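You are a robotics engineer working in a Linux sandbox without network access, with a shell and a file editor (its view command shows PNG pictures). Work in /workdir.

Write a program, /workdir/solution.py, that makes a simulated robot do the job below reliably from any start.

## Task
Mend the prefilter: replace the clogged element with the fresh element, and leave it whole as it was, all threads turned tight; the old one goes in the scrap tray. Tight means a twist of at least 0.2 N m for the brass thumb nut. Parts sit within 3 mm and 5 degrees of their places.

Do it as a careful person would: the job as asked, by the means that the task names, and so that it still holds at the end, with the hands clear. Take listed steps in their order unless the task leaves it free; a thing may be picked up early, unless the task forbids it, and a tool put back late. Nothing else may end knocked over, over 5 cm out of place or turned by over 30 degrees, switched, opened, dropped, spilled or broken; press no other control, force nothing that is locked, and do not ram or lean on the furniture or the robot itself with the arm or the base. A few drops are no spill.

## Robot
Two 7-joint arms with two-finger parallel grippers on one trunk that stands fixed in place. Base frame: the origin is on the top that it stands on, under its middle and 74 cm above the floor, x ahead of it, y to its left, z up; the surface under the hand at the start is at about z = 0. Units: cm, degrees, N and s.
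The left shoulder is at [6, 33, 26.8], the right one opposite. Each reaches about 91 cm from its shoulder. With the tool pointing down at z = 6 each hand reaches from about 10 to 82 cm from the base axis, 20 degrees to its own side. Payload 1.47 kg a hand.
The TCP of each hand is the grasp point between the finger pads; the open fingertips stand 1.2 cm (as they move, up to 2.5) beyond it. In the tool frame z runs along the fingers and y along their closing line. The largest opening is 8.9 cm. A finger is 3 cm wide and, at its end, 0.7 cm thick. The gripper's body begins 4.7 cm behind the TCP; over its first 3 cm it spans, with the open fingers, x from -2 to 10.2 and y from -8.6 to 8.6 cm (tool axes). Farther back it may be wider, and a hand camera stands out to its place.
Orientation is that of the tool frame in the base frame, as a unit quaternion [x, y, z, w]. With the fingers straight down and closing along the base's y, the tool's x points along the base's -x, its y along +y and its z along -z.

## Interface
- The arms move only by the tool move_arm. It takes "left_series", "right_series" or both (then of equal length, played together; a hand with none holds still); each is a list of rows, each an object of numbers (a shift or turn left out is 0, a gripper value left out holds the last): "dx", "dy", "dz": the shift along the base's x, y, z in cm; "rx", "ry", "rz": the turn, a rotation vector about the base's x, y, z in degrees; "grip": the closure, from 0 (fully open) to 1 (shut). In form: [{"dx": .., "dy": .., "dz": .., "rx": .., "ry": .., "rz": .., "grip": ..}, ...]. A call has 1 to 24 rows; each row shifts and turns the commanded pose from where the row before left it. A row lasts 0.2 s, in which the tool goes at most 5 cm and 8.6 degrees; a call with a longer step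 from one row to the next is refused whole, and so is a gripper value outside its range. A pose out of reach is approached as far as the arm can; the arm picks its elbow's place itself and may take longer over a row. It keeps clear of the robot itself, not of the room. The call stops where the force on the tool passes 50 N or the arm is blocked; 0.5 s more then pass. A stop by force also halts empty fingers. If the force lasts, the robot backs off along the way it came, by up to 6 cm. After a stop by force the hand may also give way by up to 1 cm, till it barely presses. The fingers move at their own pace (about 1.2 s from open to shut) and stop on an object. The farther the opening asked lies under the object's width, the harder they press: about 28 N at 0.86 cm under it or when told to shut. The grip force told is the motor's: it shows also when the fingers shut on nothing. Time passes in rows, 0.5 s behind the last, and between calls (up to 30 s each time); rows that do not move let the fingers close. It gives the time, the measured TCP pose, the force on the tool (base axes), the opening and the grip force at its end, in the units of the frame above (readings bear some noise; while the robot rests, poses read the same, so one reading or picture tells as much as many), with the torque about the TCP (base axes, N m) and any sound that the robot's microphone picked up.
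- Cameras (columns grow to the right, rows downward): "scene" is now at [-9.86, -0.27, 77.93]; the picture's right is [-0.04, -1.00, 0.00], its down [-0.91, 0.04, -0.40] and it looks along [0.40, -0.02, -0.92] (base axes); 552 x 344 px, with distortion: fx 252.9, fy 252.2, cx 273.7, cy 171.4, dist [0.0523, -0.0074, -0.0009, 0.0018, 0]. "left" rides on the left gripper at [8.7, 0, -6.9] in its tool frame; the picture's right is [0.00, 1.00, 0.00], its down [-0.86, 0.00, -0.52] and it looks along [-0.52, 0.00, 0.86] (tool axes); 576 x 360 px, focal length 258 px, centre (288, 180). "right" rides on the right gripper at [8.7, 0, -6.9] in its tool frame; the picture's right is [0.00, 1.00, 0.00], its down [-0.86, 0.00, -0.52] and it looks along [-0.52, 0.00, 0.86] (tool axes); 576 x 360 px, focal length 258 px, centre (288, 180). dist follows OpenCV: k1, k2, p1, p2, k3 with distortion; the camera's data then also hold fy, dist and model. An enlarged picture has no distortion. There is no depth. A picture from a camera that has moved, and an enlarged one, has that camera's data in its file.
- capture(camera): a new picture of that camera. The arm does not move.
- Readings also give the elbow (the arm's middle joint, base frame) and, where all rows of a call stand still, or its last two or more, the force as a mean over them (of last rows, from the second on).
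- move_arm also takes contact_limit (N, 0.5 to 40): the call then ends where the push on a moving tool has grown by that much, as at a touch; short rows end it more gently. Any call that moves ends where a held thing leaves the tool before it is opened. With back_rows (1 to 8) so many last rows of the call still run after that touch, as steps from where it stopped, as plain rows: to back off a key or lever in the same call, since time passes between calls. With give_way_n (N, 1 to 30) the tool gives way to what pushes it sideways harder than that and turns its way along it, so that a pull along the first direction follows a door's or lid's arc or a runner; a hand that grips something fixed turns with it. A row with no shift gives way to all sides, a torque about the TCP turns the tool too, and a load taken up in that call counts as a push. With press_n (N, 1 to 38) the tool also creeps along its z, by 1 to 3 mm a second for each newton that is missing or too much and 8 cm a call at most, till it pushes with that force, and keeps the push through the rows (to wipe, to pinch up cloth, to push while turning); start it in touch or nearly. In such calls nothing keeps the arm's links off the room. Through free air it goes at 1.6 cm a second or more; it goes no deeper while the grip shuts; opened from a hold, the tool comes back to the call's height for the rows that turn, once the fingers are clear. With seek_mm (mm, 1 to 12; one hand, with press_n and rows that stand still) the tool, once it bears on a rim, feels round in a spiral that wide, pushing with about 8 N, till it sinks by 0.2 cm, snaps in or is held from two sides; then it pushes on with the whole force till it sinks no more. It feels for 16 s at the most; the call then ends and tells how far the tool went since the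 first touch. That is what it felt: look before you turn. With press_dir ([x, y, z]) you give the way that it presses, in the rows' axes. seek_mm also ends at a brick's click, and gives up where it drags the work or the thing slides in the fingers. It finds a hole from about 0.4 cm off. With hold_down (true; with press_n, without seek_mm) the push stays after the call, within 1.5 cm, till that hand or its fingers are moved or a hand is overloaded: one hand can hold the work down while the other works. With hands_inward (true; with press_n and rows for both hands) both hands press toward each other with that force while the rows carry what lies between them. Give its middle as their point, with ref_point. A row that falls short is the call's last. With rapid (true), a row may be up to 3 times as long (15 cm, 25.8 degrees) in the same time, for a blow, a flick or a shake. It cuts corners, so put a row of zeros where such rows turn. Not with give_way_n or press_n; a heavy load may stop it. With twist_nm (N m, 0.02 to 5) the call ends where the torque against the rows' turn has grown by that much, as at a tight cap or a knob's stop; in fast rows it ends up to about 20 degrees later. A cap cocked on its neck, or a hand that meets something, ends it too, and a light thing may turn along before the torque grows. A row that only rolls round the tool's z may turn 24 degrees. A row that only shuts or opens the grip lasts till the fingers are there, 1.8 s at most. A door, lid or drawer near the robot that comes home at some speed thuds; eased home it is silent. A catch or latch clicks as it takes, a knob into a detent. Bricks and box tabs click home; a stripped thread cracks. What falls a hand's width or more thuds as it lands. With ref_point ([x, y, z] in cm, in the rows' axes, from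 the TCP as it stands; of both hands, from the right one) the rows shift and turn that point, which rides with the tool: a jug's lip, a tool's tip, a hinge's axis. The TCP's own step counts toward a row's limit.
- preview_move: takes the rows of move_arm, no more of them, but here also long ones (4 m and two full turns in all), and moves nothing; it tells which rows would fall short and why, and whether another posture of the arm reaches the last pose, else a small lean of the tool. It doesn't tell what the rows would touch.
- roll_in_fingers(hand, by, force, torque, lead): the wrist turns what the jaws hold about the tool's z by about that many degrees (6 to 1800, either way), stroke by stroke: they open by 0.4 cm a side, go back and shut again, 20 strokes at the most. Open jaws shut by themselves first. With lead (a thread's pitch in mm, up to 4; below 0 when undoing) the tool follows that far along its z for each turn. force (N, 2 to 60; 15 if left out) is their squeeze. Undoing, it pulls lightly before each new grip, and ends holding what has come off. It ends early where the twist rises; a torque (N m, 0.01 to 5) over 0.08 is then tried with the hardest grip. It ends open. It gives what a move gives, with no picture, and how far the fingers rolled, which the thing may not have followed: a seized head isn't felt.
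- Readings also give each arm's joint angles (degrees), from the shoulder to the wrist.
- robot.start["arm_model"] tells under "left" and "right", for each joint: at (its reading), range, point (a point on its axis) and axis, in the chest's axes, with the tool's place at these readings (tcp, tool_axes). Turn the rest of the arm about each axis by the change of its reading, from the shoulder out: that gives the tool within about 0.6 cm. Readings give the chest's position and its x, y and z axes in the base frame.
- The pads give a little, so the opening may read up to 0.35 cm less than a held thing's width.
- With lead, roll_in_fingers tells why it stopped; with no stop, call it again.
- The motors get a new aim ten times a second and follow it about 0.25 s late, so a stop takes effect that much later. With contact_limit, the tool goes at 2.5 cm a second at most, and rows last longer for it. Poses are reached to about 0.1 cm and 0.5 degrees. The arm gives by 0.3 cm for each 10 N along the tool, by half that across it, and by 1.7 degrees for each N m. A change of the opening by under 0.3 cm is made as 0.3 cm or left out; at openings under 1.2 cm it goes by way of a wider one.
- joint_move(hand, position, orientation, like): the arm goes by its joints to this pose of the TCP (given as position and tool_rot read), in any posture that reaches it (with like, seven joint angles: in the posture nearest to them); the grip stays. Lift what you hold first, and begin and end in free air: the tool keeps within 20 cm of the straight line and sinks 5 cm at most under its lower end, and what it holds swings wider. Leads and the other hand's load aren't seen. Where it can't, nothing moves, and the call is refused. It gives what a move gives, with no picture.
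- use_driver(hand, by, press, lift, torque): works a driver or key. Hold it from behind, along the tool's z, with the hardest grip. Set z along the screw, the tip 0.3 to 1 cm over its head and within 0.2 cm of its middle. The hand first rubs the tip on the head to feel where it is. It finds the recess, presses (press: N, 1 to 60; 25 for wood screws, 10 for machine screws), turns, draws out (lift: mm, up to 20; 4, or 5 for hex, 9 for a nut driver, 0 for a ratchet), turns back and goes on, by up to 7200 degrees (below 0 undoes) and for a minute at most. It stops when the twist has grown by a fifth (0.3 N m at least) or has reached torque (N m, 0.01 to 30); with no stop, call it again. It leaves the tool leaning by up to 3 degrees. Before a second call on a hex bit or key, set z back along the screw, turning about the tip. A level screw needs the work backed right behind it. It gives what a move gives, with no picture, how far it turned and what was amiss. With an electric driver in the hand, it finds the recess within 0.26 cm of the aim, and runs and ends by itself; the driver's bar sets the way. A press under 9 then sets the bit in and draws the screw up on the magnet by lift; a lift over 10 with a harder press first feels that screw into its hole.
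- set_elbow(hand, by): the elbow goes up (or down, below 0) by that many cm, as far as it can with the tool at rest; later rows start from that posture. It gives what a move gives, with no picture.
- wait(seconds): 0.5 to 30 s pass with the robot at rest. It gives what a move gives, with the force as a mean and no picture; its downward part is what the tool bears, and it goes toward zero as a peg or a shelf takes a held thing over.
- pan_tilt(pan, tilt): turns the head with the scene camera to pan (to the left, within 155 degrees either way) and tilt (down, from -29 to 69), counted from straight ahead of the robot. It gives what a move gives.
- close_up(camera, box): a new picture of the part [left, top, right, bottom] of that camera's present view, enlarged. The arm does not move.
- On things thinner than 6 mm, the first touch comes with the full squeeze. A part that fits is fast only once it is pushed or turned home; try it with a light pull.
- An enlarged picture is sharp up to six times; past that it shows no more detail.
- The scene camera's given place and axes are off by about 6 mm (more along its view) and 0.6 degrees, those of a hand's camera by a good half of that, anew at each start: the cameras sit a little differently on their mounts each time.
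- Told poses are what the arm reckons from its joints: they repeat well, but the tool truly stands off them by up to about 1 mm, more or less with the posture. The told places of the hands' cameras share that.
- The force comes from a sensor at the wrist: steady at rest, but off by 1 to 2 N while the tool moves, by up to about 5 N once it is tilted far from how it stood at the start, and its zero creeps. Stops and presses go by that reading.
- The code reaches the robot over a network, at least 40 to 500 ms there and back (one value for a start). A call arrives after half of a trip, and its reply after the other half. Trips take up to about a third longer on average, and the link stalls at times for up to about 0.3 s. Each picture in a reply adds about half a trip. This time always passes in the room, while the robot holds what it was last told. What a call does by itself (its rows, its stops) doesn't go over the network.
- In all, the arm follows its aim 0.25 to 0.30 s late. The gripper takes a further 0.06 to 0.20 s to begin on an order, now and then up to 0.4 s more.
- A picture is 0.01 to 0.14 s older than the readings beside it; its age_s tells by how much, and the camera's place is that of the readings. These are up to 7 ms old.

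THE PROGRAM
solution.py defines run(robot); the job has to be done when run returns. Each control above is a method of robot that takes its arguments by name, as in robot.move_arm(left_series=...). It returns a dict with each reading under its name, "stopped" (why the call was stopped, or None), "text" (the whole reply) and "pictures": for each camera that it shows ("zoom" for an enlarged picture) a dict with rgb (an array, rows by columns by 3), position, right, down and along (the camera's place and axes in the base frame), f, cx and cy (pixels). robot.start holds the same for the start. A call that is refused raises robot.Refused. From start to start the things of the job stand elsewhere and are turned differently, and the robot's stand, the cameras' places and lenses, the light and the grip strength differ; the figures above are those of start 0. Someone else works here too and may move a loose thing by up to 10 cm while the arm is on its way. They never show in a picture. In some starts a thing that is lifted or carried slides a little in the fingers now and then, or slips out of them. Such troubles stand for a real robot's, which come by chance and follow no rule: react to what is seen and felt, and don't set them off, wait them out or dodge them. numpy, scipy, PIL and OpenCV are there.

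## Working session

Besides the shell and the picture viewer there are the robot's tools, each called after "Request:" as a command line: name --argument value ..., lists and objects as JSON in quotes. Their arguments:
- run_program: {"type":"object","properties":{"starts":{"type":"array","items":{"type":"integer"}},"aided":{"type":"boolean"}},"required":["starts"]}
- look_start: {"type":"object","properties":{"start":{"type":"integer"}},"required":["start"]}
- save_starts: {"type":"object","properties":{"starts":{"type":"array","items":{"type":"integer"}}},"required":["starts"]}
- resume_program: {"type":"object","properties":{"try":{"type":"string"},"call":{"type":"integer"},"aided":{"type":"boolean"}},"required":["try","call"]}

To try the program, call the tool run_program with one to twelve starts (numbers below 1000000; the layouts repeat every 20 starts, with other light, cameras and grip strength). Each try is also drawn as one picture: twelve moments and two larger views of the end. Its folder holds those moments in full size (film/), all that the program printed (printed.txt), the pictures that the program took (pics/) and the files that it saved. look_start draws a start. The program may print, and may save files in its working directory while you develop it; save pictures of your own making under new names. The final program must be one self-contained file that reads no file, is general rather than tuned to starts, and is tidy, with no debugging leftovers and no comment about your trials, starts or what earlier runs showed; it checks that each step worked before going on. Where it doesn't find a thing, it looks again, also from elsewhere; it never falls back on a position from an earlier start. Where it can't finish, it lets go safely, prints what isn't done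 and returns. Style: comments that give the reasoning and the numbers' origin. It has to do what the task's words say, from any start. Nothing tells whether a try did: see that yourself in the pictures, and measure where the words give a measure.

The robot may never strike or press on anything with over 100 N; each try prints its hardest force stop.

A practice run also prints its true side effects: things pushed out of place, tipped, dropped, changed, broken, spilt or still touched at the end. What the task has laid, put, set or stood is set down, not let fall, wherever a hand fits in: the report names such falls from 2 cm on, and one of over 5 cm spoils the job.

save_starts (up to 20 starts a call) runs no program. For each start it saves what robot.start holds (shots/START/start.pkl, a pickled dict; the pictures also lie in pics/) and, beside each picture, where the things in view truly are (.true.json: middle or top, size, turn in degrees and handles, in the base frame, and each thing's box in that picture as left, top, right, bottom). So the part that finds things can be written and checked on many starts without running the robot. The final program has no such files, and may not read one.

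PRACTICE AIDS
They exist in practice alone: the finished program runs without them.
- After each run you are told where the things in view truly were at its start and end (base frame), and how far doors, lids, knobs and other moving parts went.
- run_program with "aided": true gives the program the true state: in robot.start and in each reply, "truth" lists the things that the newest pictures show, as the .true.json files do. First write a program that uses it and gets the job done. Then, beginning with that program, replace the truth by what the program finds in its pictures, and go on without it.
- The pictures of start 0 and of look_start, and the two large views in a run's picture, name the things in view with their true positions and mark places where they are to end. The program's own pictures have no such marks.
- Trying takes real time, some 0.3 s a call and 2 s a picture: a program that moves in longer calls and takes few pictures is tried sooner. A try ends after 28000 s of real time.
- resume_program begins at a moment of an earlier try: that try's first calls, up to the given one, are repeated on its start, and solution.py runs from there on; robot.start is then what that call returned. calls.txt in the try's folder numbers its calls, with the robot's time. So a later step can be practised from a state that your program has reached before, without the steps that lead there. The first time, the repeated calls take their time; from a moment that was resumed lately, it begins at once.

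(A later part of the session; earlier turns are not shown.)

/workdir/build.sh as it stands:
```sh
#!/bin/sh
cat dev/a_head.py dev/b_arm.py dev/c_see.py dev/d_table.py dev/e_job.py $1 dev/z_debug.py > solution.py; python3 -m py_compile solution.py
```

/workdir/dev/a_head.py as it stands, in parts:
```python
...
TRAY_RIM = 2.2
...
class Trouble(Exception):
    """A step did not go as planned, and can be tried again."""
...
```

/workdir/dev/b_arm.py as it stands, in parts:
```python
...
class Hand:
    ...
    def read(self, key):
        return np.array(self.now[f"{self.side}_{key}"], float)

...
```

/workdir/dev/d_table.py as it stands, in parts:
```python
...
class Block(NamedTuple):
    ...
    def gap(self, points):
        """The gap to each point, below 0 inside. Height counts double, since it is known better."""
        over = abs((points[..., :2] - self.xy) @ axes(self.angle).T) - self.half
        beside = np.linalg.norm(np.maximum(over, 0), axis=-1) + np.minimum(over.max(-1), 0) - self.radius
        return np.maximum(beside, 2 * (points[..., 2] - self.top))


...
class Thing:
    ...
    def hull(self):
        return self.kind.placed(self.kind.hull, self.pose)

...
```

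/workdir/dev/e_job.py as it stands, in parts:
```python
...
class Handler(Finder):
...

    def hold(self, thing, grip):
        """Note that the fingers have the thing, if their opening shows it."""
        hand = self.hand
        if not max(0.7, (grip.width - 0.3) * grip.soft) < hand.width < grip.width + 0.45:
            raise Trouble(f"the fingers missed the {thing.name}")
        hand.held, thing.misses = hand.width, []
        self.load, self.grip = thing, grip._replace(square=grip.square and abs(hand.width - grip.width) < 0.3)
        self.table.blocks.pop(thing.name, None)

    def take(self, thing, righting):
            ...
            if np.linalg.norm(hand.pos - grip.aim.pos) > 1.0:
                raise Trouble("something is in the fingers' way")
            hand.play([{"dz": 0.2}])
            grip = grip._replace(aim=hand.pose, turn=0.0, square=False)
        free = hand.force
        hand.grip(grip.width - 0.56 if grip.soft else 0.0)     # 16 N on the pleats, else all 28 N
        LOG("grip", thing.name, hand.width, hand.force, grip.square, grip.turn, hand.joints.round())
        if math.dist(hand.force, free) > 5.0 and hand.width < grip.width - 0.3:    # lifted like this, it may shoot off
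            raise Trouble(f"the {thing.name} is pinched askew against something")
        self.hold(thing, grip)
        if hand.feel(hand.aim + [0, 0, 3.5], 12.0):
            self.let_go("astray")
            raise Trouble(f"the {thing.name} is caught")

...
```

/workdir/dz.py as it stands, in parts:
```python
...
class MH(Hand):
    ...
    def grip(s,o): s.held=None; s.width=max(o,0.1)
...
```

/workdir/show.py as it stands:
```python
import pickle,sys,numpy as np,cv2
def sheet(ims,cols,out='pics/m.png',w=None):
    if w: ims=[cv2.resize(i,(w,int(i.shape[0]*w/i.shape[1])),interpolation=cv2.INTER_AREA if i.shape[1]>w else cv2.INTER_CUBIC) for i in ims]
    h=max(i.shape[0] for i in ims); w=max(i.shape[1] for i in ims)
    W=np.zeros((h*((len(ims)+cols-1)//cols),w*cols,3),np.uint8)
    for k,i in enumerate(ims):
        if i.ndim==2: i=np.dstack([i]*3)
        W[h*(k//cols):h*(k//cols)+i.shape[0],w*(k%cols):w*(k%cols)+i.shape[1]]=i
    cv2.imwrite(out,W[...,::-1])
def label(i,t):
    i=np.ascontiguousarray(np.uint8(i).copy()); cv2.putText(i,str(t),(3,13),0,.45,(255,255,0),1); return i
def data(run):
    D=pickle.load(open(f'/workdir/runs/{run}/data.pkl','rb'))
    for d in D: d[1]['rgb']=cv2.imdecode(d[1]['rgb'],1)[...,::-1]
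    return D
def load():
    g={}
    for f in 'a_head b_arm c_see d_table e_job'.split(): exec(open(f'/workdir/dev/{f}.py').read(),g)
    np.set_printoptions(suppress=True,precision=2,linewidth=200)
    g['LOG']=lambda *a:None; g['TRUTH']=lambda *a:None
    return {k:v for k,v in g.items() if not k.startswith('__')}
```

```bash
cd /workdir && ls runs | tail -12; ls runs/065_start361; awk 'NR>=1' runs/065_start361/log.txt | grep -n "" | sed -n 1,5p; grep -v "^ *$" runs/065_start361/log.txt | cut -c1-220 | awk '$1>=160 && $1<=300' | head -120
```

```text
064_start335
064_start339
065_start343
065_start354
065_start360
065_start361
065_start362
065_start364
065_start365
065_start367
065_start368
065_start369
calls.txt
data.pkl
film
film.png
log.txt
pics
printed.txt
solution.py
1:   2    5.7 repose ([11.00 82.00 32.00] 85.00 0.00) [-84.00 3.00 -0.00 99.00 0.00 79.00 1.00] [-77.00 2.00 -7.00 99.00 0.00 79.00 1.00] [7.00 39.00 56.00]
2:   3    7.3 repose ([-34.00 84.00 25.00] 128.00 0.00) [-128.00 38.00 -0.00 60.00 0.00 82.00 -0.00] [-127.00 38.00 -2.00 60.00 2.00 82.00 -1.00] [-8.00 51.00 47.00]
3:   3    7.3 DONE move the left arm away
4:   7   14.1 repose ([30.00 -14.00 42.00] 38.37 0.00) [38.00 -30.00 0.00 113.00 -0.00 97.00 0.00] [37.00 -30.00 1.00 113.00 0.00 97.00 -1.00] [-2.00 -39.00 55.00]
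5:   9   15.2 leaflet [64.30 17.20 -119.10]
 160  347.5 grip clogged element 3.16 [0.10 0.60 0.50] True 0.00 [59.00 13.00 6.00 126.00 -2.00 41.00 5.00]
 162  349.9 go_over 0 ([21.55 -4.52 26.00] 60.00 0.00) z 26.00 2
 164  354.4    ! move_arm heard: thud
 164  354.4 INJECT [21.56 -4.60 25.95] -0.00
 165  355.8 TROUBLE it slipped out of the fingers
 167  357.0 go_over 0 ([25.54 -4.10 18.14] 7.00 0.00) z 18.14 2
 170  359.5 go_over 0 ([19.16 -1.40 18.14] 127.00 0.00) z 18.14 2
 173  364.1   guesses clogged element [21.57 -4.59] 2.59 ((-0.12 [24.10 -5.60 2.90 353.80 40.00]) (-0.17 [24.10 -6.40 2.90 35.40 40.00]) (-0.19 [23.40 -5.90 1.60 330.20 90.00]))
 173  364.1   guesses clogged element [21.57 -4.59] 2.59 ((0.04 [24.10 -6.50 2.90 318.40 40.00]) (-0.03 [24.10 -7.10 1.60 306.60 90.00]) (-0.04 [24.00 -6.20 2.50 0.00 0.00]))
 173  364.1 examine clogged element right 0.11 [24.85 -7.11 1.50 318.17 88.46 0.00] (TRUE (24.80 -7.10 1.60) -133.00 89) ((-0.05 89) (-0.07 57) (-0.09 6) (-0.13 28) (-0.18 117) (-0.19 40))
 174  364.1 go_over 0 ([25.06 -3.12 18.14] 87.00 0.00) z 18.14 2
 177  368.9 go_over 0 ([28.20 -9.29 18.14] -33.00 0.00) z 18.14 2
 180  373.4   guesses clogged element [24.85 -7.11] 2.59 ((0.20 [24.70 -7.10 1.60 318.40 90.00]) (0.05 [25.60 -7.00 2.90 106.10 40.00]) (-0.00 [25.00 -7.10 1.60 141.50 90.00]))
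 180  373.4   guesses clogged element [24.85 -7.11] 2.59 ((0.11 [24.70 -7.30 1.60 318.40 90.00]) (0.05 [25.70 -8.30 2.90 330.20 40.00]) (-0.03 [25.90 -8.20 2.50 0.00 0.00]))
 180  373.4 examine clogged element right 0.16 [24.76 -7.15 1.45 319.73 88.65 0.00] (TRUE (24.80 -7.10 1.60) -133.00 89) ((0.16 90) (-0.07 90) (-0.08 28) (-0.12 52) (-0.12 0) (-0.13 27) (-0.15 39))
 180  373.4   grips ((5.80 86 -25 0) (5.83 -94 25 0) (6.71 -4 0 0) (8.12 86 -25 0))
 181  373.4 go_over 0 ([23.63 -6.20 3.05] 139.73 -25) z 17.62 2
 188  397.8 grip clogged element 3.43 [0.50 0.30 4.40] False 0 [61.00 4.00 6.00 151.00 -38.00 41.00 -39.00]
 190  400.2 go_over 0 ([20.68 -4.09 26.00] 67.00 0.00) z 26.00 2
 200  410.8 repose ([30.00 -14.00 42.00] 38.37 0.00) [38.00 -30.00 0.00 113.00 -0.00 97.00 0.00] [37.00 -30.00 1.00 113.00 0.00 97.00 -0.00] [-2.00 -39.00 55.00]
 202  410.8 go_over 0 ([23.13 26.36 26.00] 67.00 0.00) z 26.00 2
 204  416.3    ! move_arm the left upper arm leant on something, up to 27 N | heard: thud, thud
 204  416.3 TROUBLE it slipped out of the fingers
 210  424.8 repose ([30.00 -14.00 42.00] 38.37 0.00) [38.00 -30.00 0.00 113.00 -0.00 97.00 0.00] [36.00 -30.00 1.00 113.00 1.00 97.00 -1.00] [-2.00 -39.00 55.00]
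 211  424.8 go_over 0 ([24.36 30.20 18.14] 74.00 0.00) z 18.14 2
 216  430.8 go_over 0 ([26.86 24.60 18.14] -26.00 0.00) z 18.14 2
 219  434.9   guesses clogged element [23.26 26.35] 2.59 ((-0.30 [23.70 24.60 2.90 271.20 140.00]) (-0.30 [24.00 24.70 2.90 224.00 40.00]) (-0.31 [23.70 24.60 2.90 94.30 40.00]))
 219  434.9   guesses clogged element [23.26 26.35] 2.59 ()
 219  434.9 examine clogged element right -1.00 [23.26 26.35 2.50 0.00 0.00 0.00] (TRUE (30.00 21.00 1.60) 111.00 89) ()
 223  441.9 repose ([30.00 -14.00 42.00] 38.37 0.00) [38.00 -30.00 0.00 113.00 -0.00 97.00 0.00] [38.00 -30.00 0.00 113.00 0.00 97.00 -0.00] [-2.00 -39.00 55.00]
 225  441.9   guesses clogged element [34.03 -3.15] 5.00 ((-0.33 [36.00 0.10 2.90 11.80 140.00]) (-0.34 [31.50 -7.40 2.50 0.00 180.00]) (-0.35 [29.40 -6.50 1.60 153.30 90.00]))
 226  441.9   guesses clogged element [22.36 28.38] 5.00 ((-0.28 [21.30 32.30 2.90 59.00 140.00]) (-0.29 [21.20 32.30 2.90 235.80 40.00]) (-0.29 [26.70 29.30 2.90 35.40 140.00]))
 227  441.9   guesses clogged element [30.82 21.12] 5.00 ((0.23 [29.90 20.70 1.60 23.60 90.00]) (0.06 [30.40 20.80 2.90 212.30 40.00]) (0.02 [29.30 20.40 2.90 23.60 40.00]))
 228  441.9   guesses clogged element [41.18 10.48] 5.00 ()
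 229  441.9   guesses clogged element [38.31 19.42] 5.00 ()
 230  441.9   guesses clogged element [28.77 8.08] 5.00 ((-0.30 [24.90 9.80 5.60 47.20 90.00]) (-0.30 [25.80 10.10 5.60 294.80 90.00]) (-0.30 [24.40 9.90 5.60 212.30 90.00]))
 231  441.9 go_over 0 ([33.80 21.63 18.14] 14.00 0.00) z 18.14 2
 235  449.5 go_over 0 ([27.14 23.54 18.14] 134.00 0.00) z 18.14 2
 239  456.1   guesses clogged element [29.92 20.67] 2.59 ((0.22 [30.10 21.00 1.60 23.60 90.00]) (0.03 [31.30 21.40 2.50 0.00 0.00]) (0.02 [30.10 20.80 2.90 11.80 40.00]))
 239  456.1   guesses clogged element [29.92 20.67] 2.59 ((0.19 [30.10 21.10 1.60 23.60 90.00]) (0.03 [30.10 21.10 1.60 200.50 90.00]) (0.03 [30.50 22.00 2.90 141.50 40.00]))
 239  456.1 examine clogged element right 0.22 [30.10 20.95 1.58 23.58 87.10 0.00] (TRUE (30.00 21.00 1.60) 111.00 89) ((0.22 90) (0.21 88) (0.00 90) (-0.08 33) (-0.10 0) (-0.12 34) (-0.13 40))
 239  456.1   grips ((4.02 48 0 0) (4.24 -42 0 0) (4.50 48 0 0) (5.00 48 -25 0))
 240  456.1 go_over 0 ([29.70 21.87 2.65] 113.58 0) z 17.30 2
 246  471.2 grip clogged element 4.97 [-0.10 0.50 0.20] False 0 [50.00 41.00 20.00 96.00 -19.00 46.00 -35.00]
 248  473.6 go_over 0 ([22.25 -4.98 26.00] 54.00 0.00) z 26.00 2
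 256  484.2 repose ([30.00 -14.00 42.00] 38.37 0.00) [38.00 -30.00 0.00 113.00 -0.00 97.00 0.00] [36.00 -30.00 2.00 113.00 1.00 97.00 -1.00] [-2.00 -39.00 55.00]
 257  484.2 tray ([22.42 27.40] 60.64)
 258  484.2 go_over 0 ([23.39 27.14 3.05] -15.21 0) z 17.50 2
 263  500.9 put_down clogged element right [22.42 27.40 2.00] 0.46 -89.08 0 [58.00 46.00 21.00 86.00 -19.00 52.00 100.00] 2.28
 266  505.7 go_over 0 ([30.38 26.56 26.00] -6.00 0.00) z 26.00 2
 270  509.5 tray ([22.76 27.89] 60.46)
 271  509.5 go_over 0 ([22.51 18.45 18.14] -26.00 0.00) z 18.14 2
 274  511.4 go_over 0 ([25.74 29.64 18.14] 34.00 0.00) z 18.14 2
 277  514.9   guesses clogged element [22.42 27.40] 2.59 ((0.20 [22.60 27.40 1.60 259.40 90.00]) (0.01 [22.90 26.50 2.90 35.40 40.00]) (0.00 [23.20 27.50 2.90 294.80 40.00]))
 277  514.9   guesses clogged element [22.42 27.40] 2.59 ((0.20 [22.40 27.20 1.60 259.40 90.00]) (0.09 [22.60 26.30 2.90 35.40 40.00]) (0.02 [22.30 27.20 1.60 70.80 90.00]))
 277  514.9 examine clogged element right 0.23 [22.46 27.33 1.85 253.63 88.65 0.00] (TRUE (22.50 27.40 2.00) -18.00 89) ((0.23 87) (0.05 34) (0.04 34) (0.03 84) (-0.03 49) (-0.03 40) (-0.10 26))
 277  514.9 DONE put the clogged element in the tray
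 278  514.9 go_over 0 ([22.56 21.72 18.14] 40.00 0.00) z 18.14 2
 282  519.6 go_over 0 ([13.01 13.00 18.14] 160.00 0.00) z 18.14 2
 286  525.1   guesses fresh element [19.50 19.15] 2.59 ((0.26 [19.20 19.30 2.50 0.00 0.00]) (-0.03 [18.60 18.80 1.60 35.40 90.00]) (-0.05 [18.90 19.20 1.60 224.00 90.00]))
 286  525.1   guesses fresh element [19.50 19.15] 2.59 ((0.25 [19.40 19.40 2.50 0.00 0.00]) (-0.00 [20.00 19.60 1.60 200.50 90.00]) (-0.05 [20.00 19.60 1.60 11.80 90.00]))
 286  525.1 examine fresh element right 0.26 [19.27 19.35 2.50 -5.79 0.00 0.00] (TRUE (19.20 19.40 2.50) 123.00 0) ((0.26 0) (-0.00 64) (-0.01 67) (-0.02 73) (-0.05 81) (-0.13 181) (-0.20 90))
 286  525.1   grips ((2.25 -22 0.00 0.00) (2.35 -7 0.00 0.00) (2.92 8 0.00 0.00) (2.95 23 0.00 0.00))
 287  525.1 go_over 0 ([19.27 19.35 4.70] 54.21 0.00) z 17.30 2
 292  536.5 centred fresh element [19.27 19.35 5.00] (([19.26 19.47] 0.84 False))
 300  546.7 grip fresh element 3.13 [0.20 1.20 0.40] True 0.00 [52.00 31.00 26.00 111.00 -19.00 42.00 35.00]
```

```bash
cd /workdir && grep -n "tray (" runs/065_start361/log.txt | head; sed -n 180,206p runs/065_start361/calls.txt | cut -c1-260; ls runs/065_start361/pics | head -80; cat t11.py
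```

```text
10:  38   48.0 tray ([17.55 -11.45] 45.00)
80: 257  484.2 tray ([22.42 27.40] 60.64)
84: 270  509.5 tray ([22.76 27.89] 60.46)
246: 741 1243.7 tray ([22.81 27.89] 60.64)
180 373.5 s close_up
181 376.0 s preview_move
182 379.0 s move_arm
183 381.6 s move_arm
184 382.6 s move_arm
185 387.1 s move_arm
186 388.4 s move_arm
187 392.2 s move_arm
188 397.8 s move_arm
189 400.2 s move_arm
190 400.5 s preview_move
191 401.7 s move_arm
192 402.7 s move_arm
193 403.9 s move_arm
194 405.1 s move_arm
195 406.7 s move_arm
196 406.7 s close_up
197 406.8 s preview_move
198 408.2 s move_arm
199 409.9 s move_arm
200 410.8 s joint_move
201 410.9 s close_up
202 411.3 s preview_move
203 414.9 s move_arm
204 416.3 s move_arm
205 418.3 s move_arm
206 418.3 s preview_move
000_left.json
000_left.png
000_right.json
000_right.png
000_scene.json
000_scene.png
011_scene.json
011_scene.png
012_zoom.json
012_zoom.png
018_zoom.json
018_zoom.png
019_zoom.json
019_zoom.png
022_zoom.json
022_zoom.png
023_zoom.json
023_zoom.png
026_zoom.json
026_zoom.png
028_zoom.json
028_zoom.png
031_zoom.json
031_zoom.png
033_zoom.json
033_zoom.png
035_zoom.json
035_zoom.png
038_zoom.json
038_zoom.png
045_zoom.json
045_zoom.png
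046_zoom.json
046_zoom.png
053_zoom.json
053_zoom.png
114_zoom.json
114_zoom.png
205_zoom.json
205_zoom.png
210_zoom.json
210_zoom.png
213_zoom.json
213_zoom.png
217_zoom.json
217_zoom.png
234_zoom.json
234_zoom.png
240_zoom.json
240_zoom.png
255_zoom.json
255_zoom.png
259_zoom.json
259_zoom.png
264_scene.json
264_scene.png
265_zoom.json
265_zoom.png
266_zoom.json
266_zoom.png
267_zoom.json
267_zoom.png
268_zoom.json
268_zoom.png
269_zoom.json
269_zoom.png
270_zoom.json
270_zoom.png
274_zoom.json
274_zoom.png
279_zoom.json
279_zoom.png
293_zoom.json
293_zoom.png
298_zoom.json
298_zoom.png
312_zoom.json
312_zoom.png
315_zoom.json
315_zoom.png
from show import *
import sys
D=data(sys.argv[1]); a,b=int(sys.argv[2]),int(sys.argv[3])
ims=[label(d[1]['rgb'],d[0]) for d in D if a<=d[0]<=b]
print(len(ims)); sheet(ims[:int(sys.argv[4]) if len(sys.argv)>4 else 12],3,w=576)
```

```bash
cd /workdir && cat dev/b_arm.py dev/d_table.py
```

```text
# ---------------------------------------------------------------- the arm

def attitude(phi, lean=0.0):
    return Rotation.from_euler("yz", [180.0 + lean, phi - 180.0], degrees=True)


def closure(opening):
    return float(np.clip(1.0 - opening / OPEN, 0.0, 1.0))


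def as_row(shift, turn=Rotation.identity()):
    values = [*shift, *turn.as_rotvec(degrees=True)]
    return dict(zip(("dx", "dy", "dz", "rx", "ry", "rz"), map(float, values)))


class Aim(NamedTuple):
    """A pose of the hand."""
    pos: np.ndarray
    phi: float
    lean: float = 0.0

    rot = property(lambda self: attitude(self.phi, self.lean))

    def at_height(self, z):
        return self._replace(pos=at(self.pos, z))

    def backed(self, distance):
        return self._replace(pos=self.carry([0, 0, -distance]))

    def toward(self, other, share):
        return Aim(*(a + share * (b - a) for a, b in zip(self, other)))

    def carry(self, points):
        """Points of the tool frame, in the base frame."""
        return self.pos + self.rot.apply(points)

    def local(self, points):
        return self.rot.inv().apply(points - self.pos)


class Hand:
    """One arm. Rows are steps from the commanded pose, so that pose is tracked in `aim` and `aim_rot`."""

    def __init__(self, robot, side, wall_gaps):
        self.robot, self.side, self.wall_gaps, self.now = robot, side, wall_gaps, robot.start
        self.aim, self.aim_rot = self.pos, self.rot
        self.held = None    # the width of what it carries

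    def read(self, key):
        return np.array(self.now[f"{self.side}_{key}"], float)

    pos = property(lambda self: self.read("position"))
    rot = property(lambda self: Rotation.from_quat(self.read("tool_rot")))
    force = property(lambda self: self.read("wrist_force"))
    width = property(lambda self: float(self.read("gripper_width")))
    joints = property(lambda self: self.read("joint angles"))
    swung = property(lambda self: abs(self.joints[4]) > 10)     # under an upright elbow the forearm needs no roll
    elbow_gap = property(lambda self: self.wall_gaps(self.read("elbow")))

    def outward(self, xy):
        return bearing(np.asarray(xy)[:2] - SHOULDER[self.side])

    def roll_to(self, angle, xy):
        """This bearing as a `phi` that the wrist reaches without winding up: within half a turn of outward."""
        return self.outward(xy) + wrap(angle - self.outward(xy))

    def fold(self, aim):
        """The span from shoulder to wrist in a pose, and the elbow's gap to the walls: it leans back as they close."""
        wrist, shoulder = aim.carry([0, 0, -WRIST_BACK]), SHOULDER[self.side]
        out, up = apart(wrist, shoulder) - WRIST_OFFSET, max(wrist[2] - SHOULDER_HEIGHT, 0.0)
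        span = math.hypot(out, up)
        corner = math.acos(np.clip((UPPER_ARM ** 2 + span ** 2 - FOREARM ** 2) / (2 * UPPER_ARM * span), -1, 1))
        elbow = shoulder + UPPER_ARM * math.sin(math.atan2(out, up) - corner) * unit(self.outward(wrist))
        return span, self.wall_gaps(elbow)

    def cramped(self, aim):
        """Whether the elbow would come near a wall.

        As the arm folds up fully, to a span of 14 cm, the elbow swings out sideways; a lean lowers the wrist
        and calls for more margin against that.
        """
        span, gap = self.fold(aim)
        return span < 15.5 + 0.13 * max(aim.lean, 0) or gap < ELBOW_BULGE + 1.0

    def awkward(self, xy, slack):
        """By how much a place is too near or far for an upright grip, behind the mast, or by the other arm."""
        shoulder = SHOULDER[self.side]
        radius, to_mast = apart(xy, shoulder), np.linalg.norm(np.linspace(shoulder, xy[:2], 30), axis=1).min()
        return max(0.0, max(24.0 - radius, radius - 68.0, 10.0 - to_mast, 20.0 - apart(xy, shoulder * [1, -1])) - slack)

    @property
    def pose(self):
        camera_side, closing = self.aim_rot.as_matrix().T[:2]
        lean = math.degrees(math.asin(np.clip(camera_side[2], -1, 1)))
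        return Aim(self.aim.copy(), self.roll_to(bearing(closing) + 90.0, self.aim), lean)

    def call(self, name, **args):
        """Use a control that moves this arm; fingers that have closed up or gone slack have lost their load."""
        try:
            self.now = getattr(self.robot, name)(**args)
        finally:
            self.resync()
        if self.held and (self.width < self.held - 0.3 or self.read("finger_force") < 2.0):
            self.held = None
            raise Trouble("it slipped out of the fingers")

    def resync(self):
        """Keep the tracked pose within what the arm's accuracy and its give under force explain."""
        give = 0.08 + 0.035 * np.linalg.norm(self.force) * (not self.now.get("stopped"))
        self.aim = np.clip(self.aim, self.pos - give, self.pos + give)
        off = (self.aim_rot * self.rot.inv()).as_rotvec(degrees=True)
        off = np.where(abs(off) > 1.0, 0.0, np.clip(off, -0.4, 0.4))
        self.aim_rot = Rotation.from_rotvec(off, degrees=True) * self.rot

    def play(self, rows, **options):
        """Run any number of rows; gives the reason if they were stopped."""
        for first in range(0, len(rows), 24):
            part = rows[first:first + 24]
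            for row in part:
                self.aim = self.aim + [row.get(k, 0.0) for k in ("dx", "dy", "dz")]
                turn = [row.get(k, 0.0) for k in ("rx", "ry", "rz")]
                self.aim_rot = Rotation.from_rotvec(turn, degrees=True) * self.aim_rot
            self.call("move_arm", **{f"{self.side}_series": part}, **options)
            if self.now["stopped"]:
                break
        return self.now["stopped"]

    def rows(self, way, step, turn):
        """Rows through the poses of a way, each of at most `step` cm and `turn` degrees."""
        rows, start, last = [], self.pose, self.aim_rot
        for goal in way:
            shift, swing = goal.pos - start.pos, math.hypot(goal.phi - start.phi, goal.lean - start.lean)
            count = max(1, math.ceil(np.linalg.norm(shift) / step), math.ceil(swing / turn))
            for k in range(1, count + 1):
                rot = start.toward(goal, k / count).rot
                rows.append(as_row(shift / count, rot * last.inv()))
                last = rot
            start = goal
        return rows

    def reaches(self, way):
        rows = self.rows(way, 10.0, 25.0)
        return len(rows) <= 24 and "every row is in reach" in self.robot.preview_move(
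            **{f"{self.side}_series": rows})["text"]

    def head_for(self, goal, opening=None):
        """Go straight toward a pose through free air, as far as the arm can; gives the reason if it was stopped.

        A row can move the elbow by 1 cm, or by 3 once it has swung out sideways, so the calls get shorter as
        it nears a wall, and it is raised there.
        """
        rows = self.rows([goal], 3.0, 7.5)
        if opening is not None:
            rows[0]["grip"] = closure(opening)
        elif np.linalg.norm(goal.pos - self.aim) < 0.1 and (goal.rot * self.aim_rot.inv()).magnitude() < 0.01:
            return None
        while rows:
            before = self.elbow_gap
            count = int(np.clip((before - ELBOW_BULGE - 2) / (3 if self.swung else 1), 2, 24))
            stopped, rows = self.play(rows[:count]), rows[count:]
            if self.elbow_gap < min(ELBOW_BULGE + 7, before - 0.5):
                self.raise_elbow()
            if stopped or self.elbow_gap < min(ELBOW_BULGE, before - 0.1):
                return stopped or "the elbow is too near the wall"
        return None

    def move(self, goal, opening=None):
        stopped = self.head_for(goal, opening)
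        if stopped or np.linalg.norm(self.pos - goal.pos) > 0.6:
            raise Trouble(stopped or "a pose is out of reach")

    def raise_elbow(self):
        """Undo the elbow's swing. One of a few cm, as from a roll of the wrist, only yields to a joint move."""
        self.call("set_elbow", hand=self.side, by=10)
        if self.elbow_gap < min(ELBOW_BULGE + 5, self.fold(self.pose)[1] - 1.5) and self.aim[2] > 12.0:
            joints = self.posture(self.pose)
            if joints and abs(self.joints - joints).max() < 35:     # so near a posture, the tool stays in place
                with contextlib.suppress(self.robot.Refused):
                    self.repose(self.pose)

    def feel(self, pos, limit, step=0.4):
        """Go straight toward pos, `step` in 0.2 s, till the push has grown by `limit`; tells if it has."""
        shift = pos - self.aim
        count = max(1, math.ceil(np.linalg.norm(shift) / step))
        return bool(self.play([as_row(shift / count)] * count, contact_limit=limit))

    def settle(self, goal):
        """Trim the pose by its readings: a plain move is only good to 0.1 cm and 0.5 degrees."""
        for _ in range(4):
            shift, turn = goal.pos - self.pos, goal.rot * self.rot.inv()
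            if apart(goal.pos, self.pos) < 0.035 and math.degrees(turn.magnitude()) < 0.3:
                return
            self.play([as_row(shift, turn)])

    def grip(self, opening):
        self.held = None
        self.play([{"grip": closure(opening)}])

    def posture(self, aim, *onward):
        """The joint angles for a pose with the elbow up, if the arm can go on smoothly through the other poses.

        They are solved on the arm's model, and kept 10 degrees short of the joints' stops.
        """
        model = {key: np.array(value) for key, value in self.robot.start["arm_model"][self.side].items()}
        limits, outward = (model["range"] + [10, -10]).T, self.outward(aim.pos)
        mirror = -1 if self.side == "left" else 1

        def misfit(joints, goal):
            pos, rot = model["tcp"], Rotation.from_matrix(model["tool_axes"].T)
            turns = Rotation.from_rotvec(model["axis"] * (joints - model["at"])[:, None], degrees=True)
            for point, turn in zip(model["point"][::-1], turns[::-1]):
                pos, rot = point + turn.apply(pos - point), turn * rot
            return np.r_[pos + [0, 0, SHOULDER_HEIGHT] - goal.pos, 20 * (rot * goal.rot.inv()).as_rotvec(), joints[2]]

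        path = [np.clip([mirror * outward, 10, 0, 110, 0, 60, mirror * wrap(outward - aim.phi)], *limits)]
        for goal in (aim, *onward):
            fit = least_squares(misfit, path[-1], bounds=limits, args=(goal,), max_nfev=40)
            if fit.cost > 0.01 or (goal is not aim and abs(fit.x - path[-1]).max() > 30):
                return None
            path.append(fit.x)
        return path[1].tolist()

    def repose(self, aim):
        """Go by the joints to a high pose, with the elbow up."""
        joints = self.posture(aim)
        if not joints:
            raise OutOfReach("the arm has no good posture there")
        self.aim, self.aim_rot = aim.pos, aim.rot
        self.call("joint_move", hand=self.side, position=aim.pos.tolist(),
                  orientation=aim.rot.as_quat().tolist(), like=joints)
        LOG("repose", aim, np.array(joints).round(), self.joints.round(), self.read("elbow").round())

# ---------------------------------------------------------------- what stands where

class Block(NamedTuple):
    """An upright prism with a rounded rectangle for its plan."""
    xy: np.ndarray
    top: float
    radius: float = 0.0
    half: tuple = (0.0, 0.0)
    angle: float = 0.0

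    def gap(self, points):
        """The gap to each point, below 0 inside. Height counts double, since it is known better."""
        over = abs((points[..., :2] - self.xy) @ axes(self.angle).T) - self.half
        beside = np.linalg.norm(np.maximum(over, 0), axis=-1) + np.minimum(over.max(-1), 0) - self.radius
        return np.maximum(beside, 2 * (points[..., 2] - self.top))


@functools.cache
def hand_shape(opening, lean=0.0):
    """Points on the hand's outside in the tool frame: fingers, knuckles, body, wrist and camera."""
    half = opening / 2
    cuts = np.array([(-20.0, 4.5, 4.5), (-7.7, 3.8, 4.5), (-4.7, 2.0, max(half + 4.2, 6.5)), (-3.2, 1.8, half + 4.0),
                     (-1.5, 1.5, half + 2.6), (0.5, 1.3, half + 1.0), (FINGER_TIP, 1.3, half + 0.8)])  # z, x, y
    square = [(x, y) for x in (-1, 0, 1) for y in np.linspace(-1, 1, 9) if x or abs(y) == 1]
    points = [(x * np.interp(z, cuts[:, 0], cuts[:, 1]), y * np.interp(z, cuts[:, 0], cuts[:, 2]), z)
              for z in (*cuts[:, 0], 1.5, -0.5, -2.4, -4.0, -5.7, -6.7, *np.arange(-9, -20, -1.4)) for x, y in square]
    points += [(x, side * (half + y), FINGER_TIP)       # the tips' faces, and what they pass over as they shut
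               for x in (-0.65, 0.0, 0.65) for y in (-0.9, 0.0, 0.8) for side in (-1, 1)]
    camera = [(x, y, -4.7) for x in np.linspace(3.0, 10.2, 6) for y in np.linspace(-2.5, 2.5, 5)]
    wrist = 6.0 if lean < 30 else WRIST_OFFSET + 4.5    # in a far lean its bend may hang low on any side
    points += [(*wrist * unit(turn), -WRIST_BACK) for turn in range(0, 360, 15)]
    return np.array([*points, *camera, (11.0, -2.5, -8.5), (11.0, 2.5, -8.5)])


class Thing:
    """A loose part. Its `place` is "home" on the filter, "aside" on the table, "tray", or "astray"."""

    def __init__(self, name, kind, place):
        self.name, self.kind, self.place, self.pose = name, kind, place, None
        self.misses = []    # the grips that have failed on it since it was last held

    xy = property(lambda self: self.pose[:2])
    upright = property(lambda self: abs(self.pose[4]) < 38)

    def stand(self, xy, floor, angle=0.0, tilt=0):
        self.pose = np.array([*xy[:2], floor + self.kind.level(tilt), angle, tilt, 0.0])

    def point(self, height):
        """The point of its axis at this height over its foot."""
        return self.kind.placed([0, 0, height], self.pose)

    def hull(self):
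        return self.kind.placed(self.kind.hull, self.pose)

    def blocks(self):
        for part, hull in self.kind.hulls.items():
            points, plan = self.kind.placed(hull, self.pose), axes(self.pose[3])
            low, high = (f(points[:, :2] @ plan.T, axis=0) for f in (np.min, np.max))
            radius = part.radius * (self.pose[4] % 180 == 0)
            half = np.maximum((high - low) / 2 - radius, 0)
            yield Block((low + high) / 2 @ plan, points[:, 2].max(), radius, half, self.pose[3])


class Table:
    """What stands on the table, to keep the hand and its load clear of it."""

    def __init__(self):
        self.blocks = {"mast": [Block(np.zeros(2), 80.0, 1.5, (2.5, 2.0)), Block(np.zeros(2), 3.0, 5.5)],
                       "shoulders": [Block(xy, 40.0, 8.5) for xy in SHOULDER.values()]}
        self.edges, self.screens = np.array([[1.0, 0.0, -1000.0]]), []     # none are known yet

    def note(self, thing):
        self.blocks[thing.name] = list(thing.blocks())

    def note_filter(self, studs):
        """The plate with the socket and the studs; the pipe fittings may be on either of its long sides."""
        centre, axis = np.mean(studs, 0), bearing(studs[1] - studs[0])
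        self.blocks["filter"] = [Block(centre, 1.0, 0.0, (7.7, 4.2), axis), Block(centre, 4.5, 3.2),
                                 Block(centre, 3.3, 1.0, (1.2, 4.6), axis)]
        self.blocks["studs"] = [Block(stud, STUD_TOP, 1.0) for stud in studs]   # too thick to pass between two points

    def note_tray(self, middle, angle):
        walls = [Block(middle + side * TRAY_HALF * across @ axes(angle), TRAY_RIM, 0.2, TRAY_HALF * across[::-1], angle)
                 for side in (-1, 1) for across in np.eye(2)]
        self.blocks.update({"tray": [Block(middle, TRAY_FLOOR, 0.0, TRAY_HALF, angle)], "tray walls": walls})

    def chart(self, view):
        """Note the table's edges and the leaflet's stand, as a flight of steps, from the head's view."""
        self.screens.clear()
        points, colours = view.plan(MIDDLE, 0.0, 64.0, 0.5)
        top = (tints(cv2.GaussianBlur(colours, (0, 0), 0.8))[0] > view.table_tints[0] - 0.15) & view.shows(points)
        labels = cv2.connectedComponents(cv2.morphologyEx(np.uint8(top), cv2.MORPH_OPEN, np.ones((5, 5))))[1]
        hull = ConvexHull(points[labels == np.bincount(labels[labels > 0]).argmax()][:, :2])
        # The short sides of the outline only round off corners, where an arm or the leaflet hides the table.
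        self.edges = hull.equations[np.linalg.norm(np.diff(hull.points[hull.simplices], axis=1)[:, 0], axis=1) > 8.0]
        stand = find_leaflet(view, MIDDLE, self.edge_gaps)
        xy, angle, corners = stand[:2], stand[2], np.array([(-1, -1), (1, -1), (1, 1), (-1, 1)])
        self.blocks["leaflet"] = [Block(xy + inset * unit(angle + 90), LEAFLET_TOP * (k + 1) / 8, 0.5,
                                        LEAFLET_HALF - [0, inset], angle)
                                  for k, inset in enumerate(np.arange(8) * LEAFLET_LEAN / 16)]
        # Its print shows the very parts that are looked for, so the board and its foot are screened off.
        self.screens += [on_leaflet(stand, *(1.03 * corners.T)),
                         np.c_[xy + corners * (LEAFLET_HALF + 0.5) @ axes(angle), np.zeros(4)]]
        LOG("leaflet", stand)

    def edge_gaps(self, points, facing=-1.0):
        """The gap to the table's edges, or to those that face ahead by that much. They are seen to about 1.5 cm."""
        edges = self.edges[self.edges[:, 0] >= facing]
        return -(points[..., :2] @ edges[:, :2].T + edges[:, 2]).max(-1) - 1.5

    def wall_gaps(self, points):
        """Walls stand behind the table's far edges."""
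        return self.edge_gaps(points, 0.3)

    def gaps(self, points, but=()):
        """The gap from each point to anything but the things named."""
        gaps = [block.gap(points) for name, blocks in self.blocks.items() if name not in but for block in blocks]
        return np.min(gaps if "walls" in but else [*gaps, self.wall_gaps(points)], 0)

    def room(self, points, but=()):
        return float(self.gaps(points, but).min())

    def doubt(self, kind, pose):
        """What a match loses where a thing cannot rest: 0.1 a cm that it floats, sinks in or is off the table."""
        hull = kind.placed(kind.hull, pose)
        floor, room = hull[:, 2].min(), self.room(hull, ("walls",))
        # The table's level is exact, whereas the blocks are up to 1 cm too big.
        floats, sinks = min(floor - 0.2, room - 0.6), max(-floor - 0.2, -room - 1.0)
        return 0.1 * max(0.0, floats, sinks, -self.edge_gaps(hull).min() - 3.0)

    def free_spots(self, thing, avoid, awkward):
        """Places to put a thing aside, each with a cost: best are near ones with room round them, in easy reach.

        It should still be in reach after a push of 10 cm. The cover needs more margin for that: it moves
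        farther if it tips, and it can only be gripped from a few sides.
        """
        grid = MIDDLE + np.array(list(itertools.product(np.arange(-30, 30, 1.5), repeat=2)))
        radius = max(part.radius + 0.7 * part.half_length for part in thing.kind.parts)
        gap, edge = self.gaps(np.c_[grid, np.zeros(len(grid))]) - radius, self.edge_gaps(grid)
        way, right = (np.linalg.norm(grid - xy, axis=1) for xy in (thing.xy, SHOULDER["right"]))
        more = 0.0 if thing.kind.round else 5.0
        robot = [(SHOULDER["left"], 24 + more), ((0, 0), 21 + more), (SHOULDER["right"], 32 + more)]
        unease = np.maximum(right - 62, 0) + np.maximum(15 + 2 * more - edge, 0) + sum(
            np.maximum(least - np.linalg.norm(grid - xy, axis=1), 0) for xy, least in [*robot, *avoid])
        costs, spots = 0.1 * way - 0.4 * np.minimum(gap, 5.5) + 0.3 * unease, []
        for k in np.argsort(costs):
            if (len(spots) < 60 and gap[k] > 1.5 and edge[k] > 6 and not awkward(grid[k], -2.0)
                    and all(apart(grid[k], xy) > 2.5 for _, xy in spots)):
                spots.append((costs[k], grid[k]))
        return spots
```

```bash
cd /workdir && cat dev/a_head.py | sed -n 1,202p; cat t44.py; python3 t44.py | tail -60
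```

```text
"""Replace the prefilter's clogged element with the fresh one.

Both thumb nuts come off, then the cover, then the clogged element, which goes into the scrap tray; the
fresh element, the cover and the nuts go on in the opposite order. Every place is measured with the cameras.
A part that was moved or has slipped away is searched for, stood up again if it fell over, and the step is
repeated. The right hand does the work; the left one only fetches what has rolled out of the right one's reach.

Units are cm, degrees, N and N m, in the base frame. The hand's attitude is given as `phi`, the bearing of
its camera side (the fingers close across it), and `lean`, its turn about the closing line (camera side up).
"""
import contextlib
import copy
import functools
import itertools
import math
from typing import NamedTuple

import cv2
import numpy as np
from scipy.optimize import least_squares
from scipy.spatial import ConvexHull
from scipy.spatial.transform import Rotation

# ---------------------------------------------------------------- the robot's and the parts' dimensions

OPEN = 8.88                 # the opening that the open fingers read
FINGER_TIP = 2.45           # how far nearly shut fingertips stand beyond the TCP
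FINGER_HALF_WIDTH = 1.5
CAMERA = (8.7, 0.0, -6.9)   # in the tool frame
SHOULDER = {"left": np.array([6.0, 33.0]), "right": np.array([6.0, -33.0])}
SHOULDER_HEIGHT = 26.8
MIDDLE = np.array([28.0, 6.0])  # of the space between the arms that both reach well
UPPER_ARM, FOREARM = 29.77, 35.2
ELBOW_BULGE = 10.0          # how far the elbow's housing stands out from its joint
WRIST_BACK = 24.7           # the wrist's bend lies this far behind the TCP
WRIST_OFFSET = 7.6          # and this far beside the tool's axis
WRIST_RANGE = 105.0         # rolled farther from outward than this, the arm starts to swing its elbow
FAR_LEAN = 20.0             # leaning farther, the wrist nears its dead centre, where rows swing the elbow about
STROKE = 161.0              # one swing of the wrist on a nut: seven rows of 23 degrees (24 are allowed)

STUD_SPAN = 9.6
STUD_TOP = 12.8
PITCH = 0.1
HOLE_RADIUS = 0.34          # between that of the nut's bore and that of the cover's holes
SOCKET_FLOOR = 4.0          # the element and the cover's bowl both stand on it
SPIGOT_TOP = 5.5            # the pipe in its middle, over which the element goes
BAR_TOP = 11.4              # the top of the fitted cover, where the nuts sit
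NUT_TOP = 13.2
CRUISE = 17.3               # at this height of the TCP the fingertips pass 1.6 cm over the nuts
HIGH = 30.0                 # and at this one they pass over the leaflet
TRAY_HALF = np.array([6.5, 5.0])
TRAY_RIM = 2.2
TRAY_FLOOR = 0.4
LEAFLET_HALF = np.array([21.0, 9.65])   # the foot of the leaflet's stand
LEAFLET_TOP = 26.5
LEAFLET_LEAN = 15.3                     # the board rises from the foot's front edge, and ends this far back


class Trouble(Exception):
    """A step did not go as planned, and can be tried again."""


class OutOfReach(Trouble):
    """The arm cannot get to a place; nothing has moved."""


class Lost(Trouble):
    """A thing was searched for everywhere, in vain."""


def wrap(angle):
    return (angle + 180.0) % 360.0 - 180.0


def unit(angle):
    return np.array([math.cos(math.radians(angle)), math.sin(math.radians(angle))])


def axes(angle):
    """The level directions along and across a bearing, as rows."""
    return np.array([unit(angle), unit(angle + 90)])


def bearing(vector):
    return math.degrees(math.atan2(vector[1], vector[0]))


def apart(a, b):
    return math.hypot(a[0] - b[0], a[1] - b[1])


def at(xy, z):
    return np.array([xy[0], xy[1], z], float)


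def cheapest(options):
    """The items of (cost, item) pairs, by rising cost."""
    return [item for _, item in sorted(options, key=lambda option: option[0])]


def frame(pose):
    """The axes of a thing whose pose is (x, y, z of its middle, bearing of its tilt, tilt, roll)."""
    return Rotation.from_euler("zyz", pose[:2:-1], degrees=True).as_matrix()


class Part(NamedTuple):
    """A round piece of a thing between two heights on its axis; `half_length` draws it out along y."""
    radius: float
    low: float
    high: float
    colour: str
    soft: bool = False
    half_length: float = 0.0

    def rim(self, z, step):
        """Rows of point and tangent round the piece at the height z."""
        turn = np.linspace(0, 2 * np.pi, 2 * max(4, round(np.pi * self.radius / step)), endpoint=False) + 0.01
        x, y = np.cos(turn), np.sin(turn)
        rows = [np.c_[self.radius * x, self.radius * y + self.half_length * np.sign(y), z + 0 * x, -y, x, 0 * x]]
        rows += [[(side * self.radius, along, z, 0, 1, 0)] for side in (-1, 1)
                 for along in np.arange(step / 2 - self.half_length, self.half_length, step)]
        return np.vstack(rows)

    def holds(self, points):
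        across = np.hypot(points[..., 0], np.maximum(abs(points[..., 1]) - self.half_length, 0))
        return (across < self.radius - 0.03) & (points[..., 2] > self.low - 1e-3) & (points[..., 2] < self.high + 1e-3)


class Kind:
    """A kind of loose thing: its shape, how it can come to rest, and where it is gripped."""

    def __init__(self, parts, holes, rests, leans, perches, above, waist, step, chance=0.5):
        self.parts = parts
        self.rests = rests          # the tilts at which it rests on a flat top
        self.leans = leans          # and those at which it can lean on a rim
        self.perches = perches      # where it can land on the filter: place along it, leeway, level, tilts
        self.above = above          # the TCP's height over its top in the grip from above
        self.waist = waist          # where on its axis it is gripped when it has fallen over
        self.step = step            # the spacing of the points on its edges
        self.chance = chance        # the best score that other things reach when they are taken for it
        self.head, self.body = parts[-1], max(parts, key=lambda p: p.high - p.low)
        self.height, self.round = self.head.high, not self.head.half_length
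        self.size = max(math.hypot(p.radius + p.half_length, self.height / 2) for p in parts)
        rims = {(p.radius, z): p.rim(z, step) for p in parts for z in (p.low, p.high)}
        bores = [Part(HOLE_RADIUS, z, z, "").rim(z, step) + [0, y, 0, 0, 0, 0] for y, z in holes]
        self.rims = np.vstack([*rims.values(), *bores])
        self.hulls = {p: np.vstack([p.rim(p.low, step), p.rim(p.high, step)])[:, :3] for p in parts}
        self.hull = np.vstack(list(self.hulls.values()))

    def level(self, tilt):
        """The height of its middle over its lowest point."""
        return -self.placed(self.hull, [0, 0, 0, 0, tilt, 0])[:, 2].min()

    def nearest_rest(self, tilt):
        return min(self.rests, key=lambda rest: abs(rest - tilt))

    def placed(self, points, pose):
        return (np.asarray(points) - [0, 0, self.height / 2]) @ frame(pose).T + pose[:3]

    def contours(self, pose, eye):
        """Points on the edges that can be seen from `eye`, and the points 1 mm farther along them."""
        eye = (eye - pose[:3]) @ frame(pose) + [0, 0, self.height / 2]
        rows, away = [self.rims], math.hypot(eye[0], eye[1])
        for part, side in itertools.product(self.parts, (-1, 1)):
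            if away > part.radius and not part.half_length:
                flank = part.radius * unit(bearing(eye) + side * math.degrees(math.acos(part.radius / away)))
                rows += [[(*flank, z, 0, 0, 1)] for z in np.arange(part.low + 0.15, part.high, self.step)]
        rows = np.vstack(rows)
        rays = eye - rows[:, :3]
        rays /= np.linalg.norm(rays, axis=1, keepdims=True)
        probes = rows[:, None, :3] + rays[:, None] * np.geomspace(0.12, 7.0, 12)[:, None]
        rows = rows[~np.any([p.holds(probes).any(1) for p in self.parts if p.colour != "clear"], 0)]
        return self.placed(rows[:, :3], pose), self.placed(rows[:, :3] + 0.1 * rows[:, 3:], pose)


def over_studs(level, tilts):
    """The perches of a hollow thing that has fallen over a stud."""
    return [(side * STUD_SPAN / 2, 1.2, level, tilts) for side in (-1, 1)]


def element(colour):
    """A hollow, pleated cylinder with a blue foot ring. The pads take its upper 2.7 cm, well over the socket."""
    parts = [Part(1.6, 0.0, 0.6, "blue"), Part(1.6, 0.6, 4.6, colour, True), Part(1.58, 4.6, 5.0, colour, True)]
    perches = [(0.0, 3.0, SOCKET_FLOOR, [0, 90, 180]), *over_studs(STUD_TOP - 4.6, [0])]
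    return Kind(parts, [], [0, 90, 180], [40, 140], perches, above=-0.3, waist=2.8, step=0.45)


FRESH, CLOGGED = element("pale"), element("yellow")
# A knurled disc on a neck; it also rests at 50 degrees, on the edges of both. Gripped 0.95 cm over its
# top, the fingertips cover the disc and stay 0.3 cm over what the neck stands on.
NUT = Kind([Part(0.7, 0.0, 0.7, "yellow"), Part(1.29, 0.7, 1.8, "yellow")], [(0, 0.0), (0, 1.8)],
           [0, 50, 90, 180], [140], [(0.0, 6.0, BAR_TOP - 1.0, [0, 50, 90, 180])], above=0.95, waist=1.25, step=0.3)
# A clear bowl under a flange and a bar with two holes; it also rests at 130 degrees, on the edges of these two.
# Gripped by the bar, the fingertips end at the flange; gripped low on the bowl, the fingers stay clear of the bar.
# Over a stud it hangs upright, or at 31 degrees with the stud running from corner to corner of the bowl.
COVER = Kind([Part(2.4, 0.0, 6.0, "clear"), Part(2.4, 6.0, 6.3, "pale"), Part(1.4, 6.3, 7.4, "pale", False, 5.0)],
             [(y, z) for y in (-STUD_SPAN / 2, STUD_SPAN / 2) for z in (6.3, 7.4)],
             [0, 90, 130, 180], [50],
             [(0.0, 1.5, SOCKET_FLOOR, [0, 20]), (0.0, 1.5, SOCKET_FLOOR + 2.5, [0]), *over_studs(5.9, [0, 31])],
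             above=1.3, waist=2.6, step=0.7, chance=0.37)


import glob,re,numpy as np,collections
rows=[]
for f in sorted(glob.glob('runs/0[4-6]*/log.txt')):
    L=open(f).read().split('\n')
    for i,l in enumerate(L):
        m=re.match(r'\s*(\d+)\s+[\d.]+ grip (.*?) ([\d.]+) \[(.*?)\] (True|False) (\S+)',l)
        if not m: continue
        c=int(m[1]); F=np.array([float(x) for x in m[4].split()]); w=float(m[3])
        out='ok'
        for l2 in L[i+1:i+8]:
            m2=re.match(r'\s*(\d+)\s+[\d.]+ (.*)',l2)
            if not m2: continue
            if m2[2].startswith('INJECT'): out='inj'; break
            if m2[2].startswith('TROUBLE'):
                d=int(m2[1])-c
                out=('miss' if 'missed' in m2[2] else 'lift' if d<=1 else 'carry')
                if 'left the tool' in ' '.join(L[i+1:i+3]): out+='*'
                break
            if m2[2].startswith(('put_down','insert')): break
        rows.append((f[5:18],c,m[2].split()[-1],w,F,m[5],out))
print(len(rows))
for kind in ('nut','element','cover'):
    C=collections.defaultdict(collections.Counter)
    for r in rows:
        if r[2]==kind and r[5]=='False' and r[3]>0.3: C[(round(r[3]*5)/5, bool(np.linalg.norm(r[4])>5))][r[6]]+=1
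    print(kind)
    for k in sorted(C): print('  ',k,dict(C[k]))
for r in rows:
    if r[5]=='False' and (r[6]=='lift' or np.linalg.norm(r[4])>5) and r[3]>.3: print(r)
1176
nut
   (1.4, False) {'ok': 1}
   (1.6, True) {'lift': 1}
   (1.8, False) {'ok': 14, 'carry': 1, 'carry*': 1}
   (2.4, False) {'ok': 5, 'lift*': 1}
   (2.6, False) {'ok': 121, 'carry*': 13, 'lift*': 7, 'carry': 5, 'inj': 2}
   (2.8, False) {'ok': 6}
   (3.2, False) {'ok': 1}
element
   (3.0, False) {'ok': 7}
   (3.2, False) {'ok': 51, 'carry': 1, 'carry*': 3}
   (3.4, False) {'carry': 1}
   (3.8, True) {'miss': 2}
   (4.0, True) {'miss': 3}
   (5.0, False) {'ok': 13, 'inj': 1}
   (5.2, False) {'ok': 1}
cover
   (1.2, False) {'ok': 7, 'inj': 1}
   (2.8, False) {'ok': 10, 'lift*': 1}
   (2.8, True) {'ok': 1}
   (3.0, False) {'ok': 10}
   (3.0, True) {'ok': 1}
   (4.6, False) {'ok': 32, 'inj': 3, 'miss': 3, 'carry*': 1, 'carry': 2}
   (4.8, False) {'ok': 65, 'carry*': 3, 'carry': 6, 'inj': 5}
   (4.8, True) {'ok': 2}
('058_start265/', 439, 'cover', 2.91, array([ 0.3, -3.1,  5.4]), 'False', 'ok')
('059_start262/', 473, 'cover', 4.75, array([ 0.7, -1.6,  4.9]), 'False', 'ok')
('059_start265/', 159, 'cover', 2.8, array([1.7, 3.3, 6.9]), 'False', 'ok')
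('059_start272/', 281, 'element', 3.87, array([-3.3, 10.7, -0.7]), 'False', 'miss')
('059_start272/', 323, 'element', 3.87, array([-3.6,  9.3,  1.1]), 'False', 'miss')
('059_start272/', 387, 'element', 3.92, array([-3.1,  6.1,  4.9]), 'False', 'miss')
('059_start272/', 478, 'element', 3.92, array([-2.4,  5.8, -1.4]), 'False', 'miss')
('059_start272/', 601, 'element', 3.92, array([-2.7,  5.7, -0.9]), 'False', 'miss')
('059_start276/', 604, 'cover', 4.76, array([ 1.3, -4.7,  3.7]), 'False', 'ok')
('061_start335/', 524, 'nut', 1.52, array([-0.9,  4.1,  9.6]), 'False', 'lift')
```

```bash
cd /workdir && python3 - <<'E'
p='dev/e_job.py'
s=open(p).read()
old='''            raise Trouble(f"the {thing.name} is pinched askew against something")
'''
new=old+'''        if hand.width > grip.width + 0.12 and self.by_tray_wall(thing):     # that wall is 0.3 cm thick
            raise Trouble(f"the tray's wall is between the fingers too")
'''
new=new.replace('f"the tray\'s wall','"the tray\'s wall')
assert s.count(old)==1
s=s.replace(old,new)
old='''    def hold(self, thing, grip):
'''
new='''    def by_tray_wall(self, thing):
        return thing.hull()[:, 2].min() < TRAY_RIM and abs(self.tray.gap(thing.hull() * [1, 1, 0])).min() < 1.5

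'''+old
assert s.count(old)==1
s=s.replace(old,new)
open(p,'w').write(s)
E
cat dev/inj.py; cat build.sh; cat final.py; ./build.sh dev/inj.py; python3 -c "import solution"
```

```text
# ======== fault injection (practice only) ========
import random
_INJ = {"rng": None, "step": 0, "n": 0, "plan": None}
_play = Hand.play
def _play_inj(self, rows, **options):
    if _INJ["rng"] is None:
        rng = _INJ["rng"] = random.Random(int(self.robot.start["pictures"]["scene"]["rgb"].sum()) + 1)
        _INJ["plan"] = set(rng.sample([2, 3, 5, 6, 8, 9], 2) + [rng.choice([4, 7])])
    rng = _INJ["rng"]
    moving = sum(abs(r.get(k, 0)) for r in rows for k in ("dx", "dy", "dz")) > 4
    across = sum(abs(r.get(k, 0)) for r in rows for k in ("dx", "dy")) > 4
    if self.held and _INJ["n"] in _INJ["plan"] and _INJ["step"] < 1 and moving and not options and (across or rng.random() < 0.3):
        _INJ["step"] += 1
        k = rng.randrange(len(rows))
        held, self.held = self.held, None
        rows = [dict(r) for r in rows[:k + 4]]; rows[k]["grip"] = closure(held + 2.5)
        _play(self, rows + [{}] * 3, **options)
        LOG("INJECT", self.pos, self.pose.lean)
        self.held = held
        return _play(self, [{"grip": closure(held - 0.6)}])
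    return _play(self, rows, **options)
Hand.play = _play_inj
#!/bin/sh
cat dev/a_head.py dev/b_arm.py dev/c_see.py dev/d_table.py dev/e_job.py $1 dev/z_debug.py > solution.py; python3 -m py_compile solution.py
import re, subprocess
src = "".join(open(f"dev/{n}.py").read() for n in ("a_head", "b_arm", "c_see", "d_table", "e_job"))
lines = [l for l in src.split("\n") if not re.match(r"\s*(LOG|MARK)\(", l)]
text = "\n".join(lines)
text = re.sub(r"\n{4,}", "\n\n\n", text)
text = re.sub(r"\n+(# -{20,} )", r"\n\n\n\1", text).replace("import Rotation\n\n\n#", "import Rotation\n\n#")
assert "LOG" not in text.replace("CLOGGED", "") and "TRUTH" not in text and "MARK" not in text
open("solution.py", "w").write(text.rstrip("\n") + "\n")
subprocess.run(["python3", "-m", "py_compile", "solution.py"], check=True)
```

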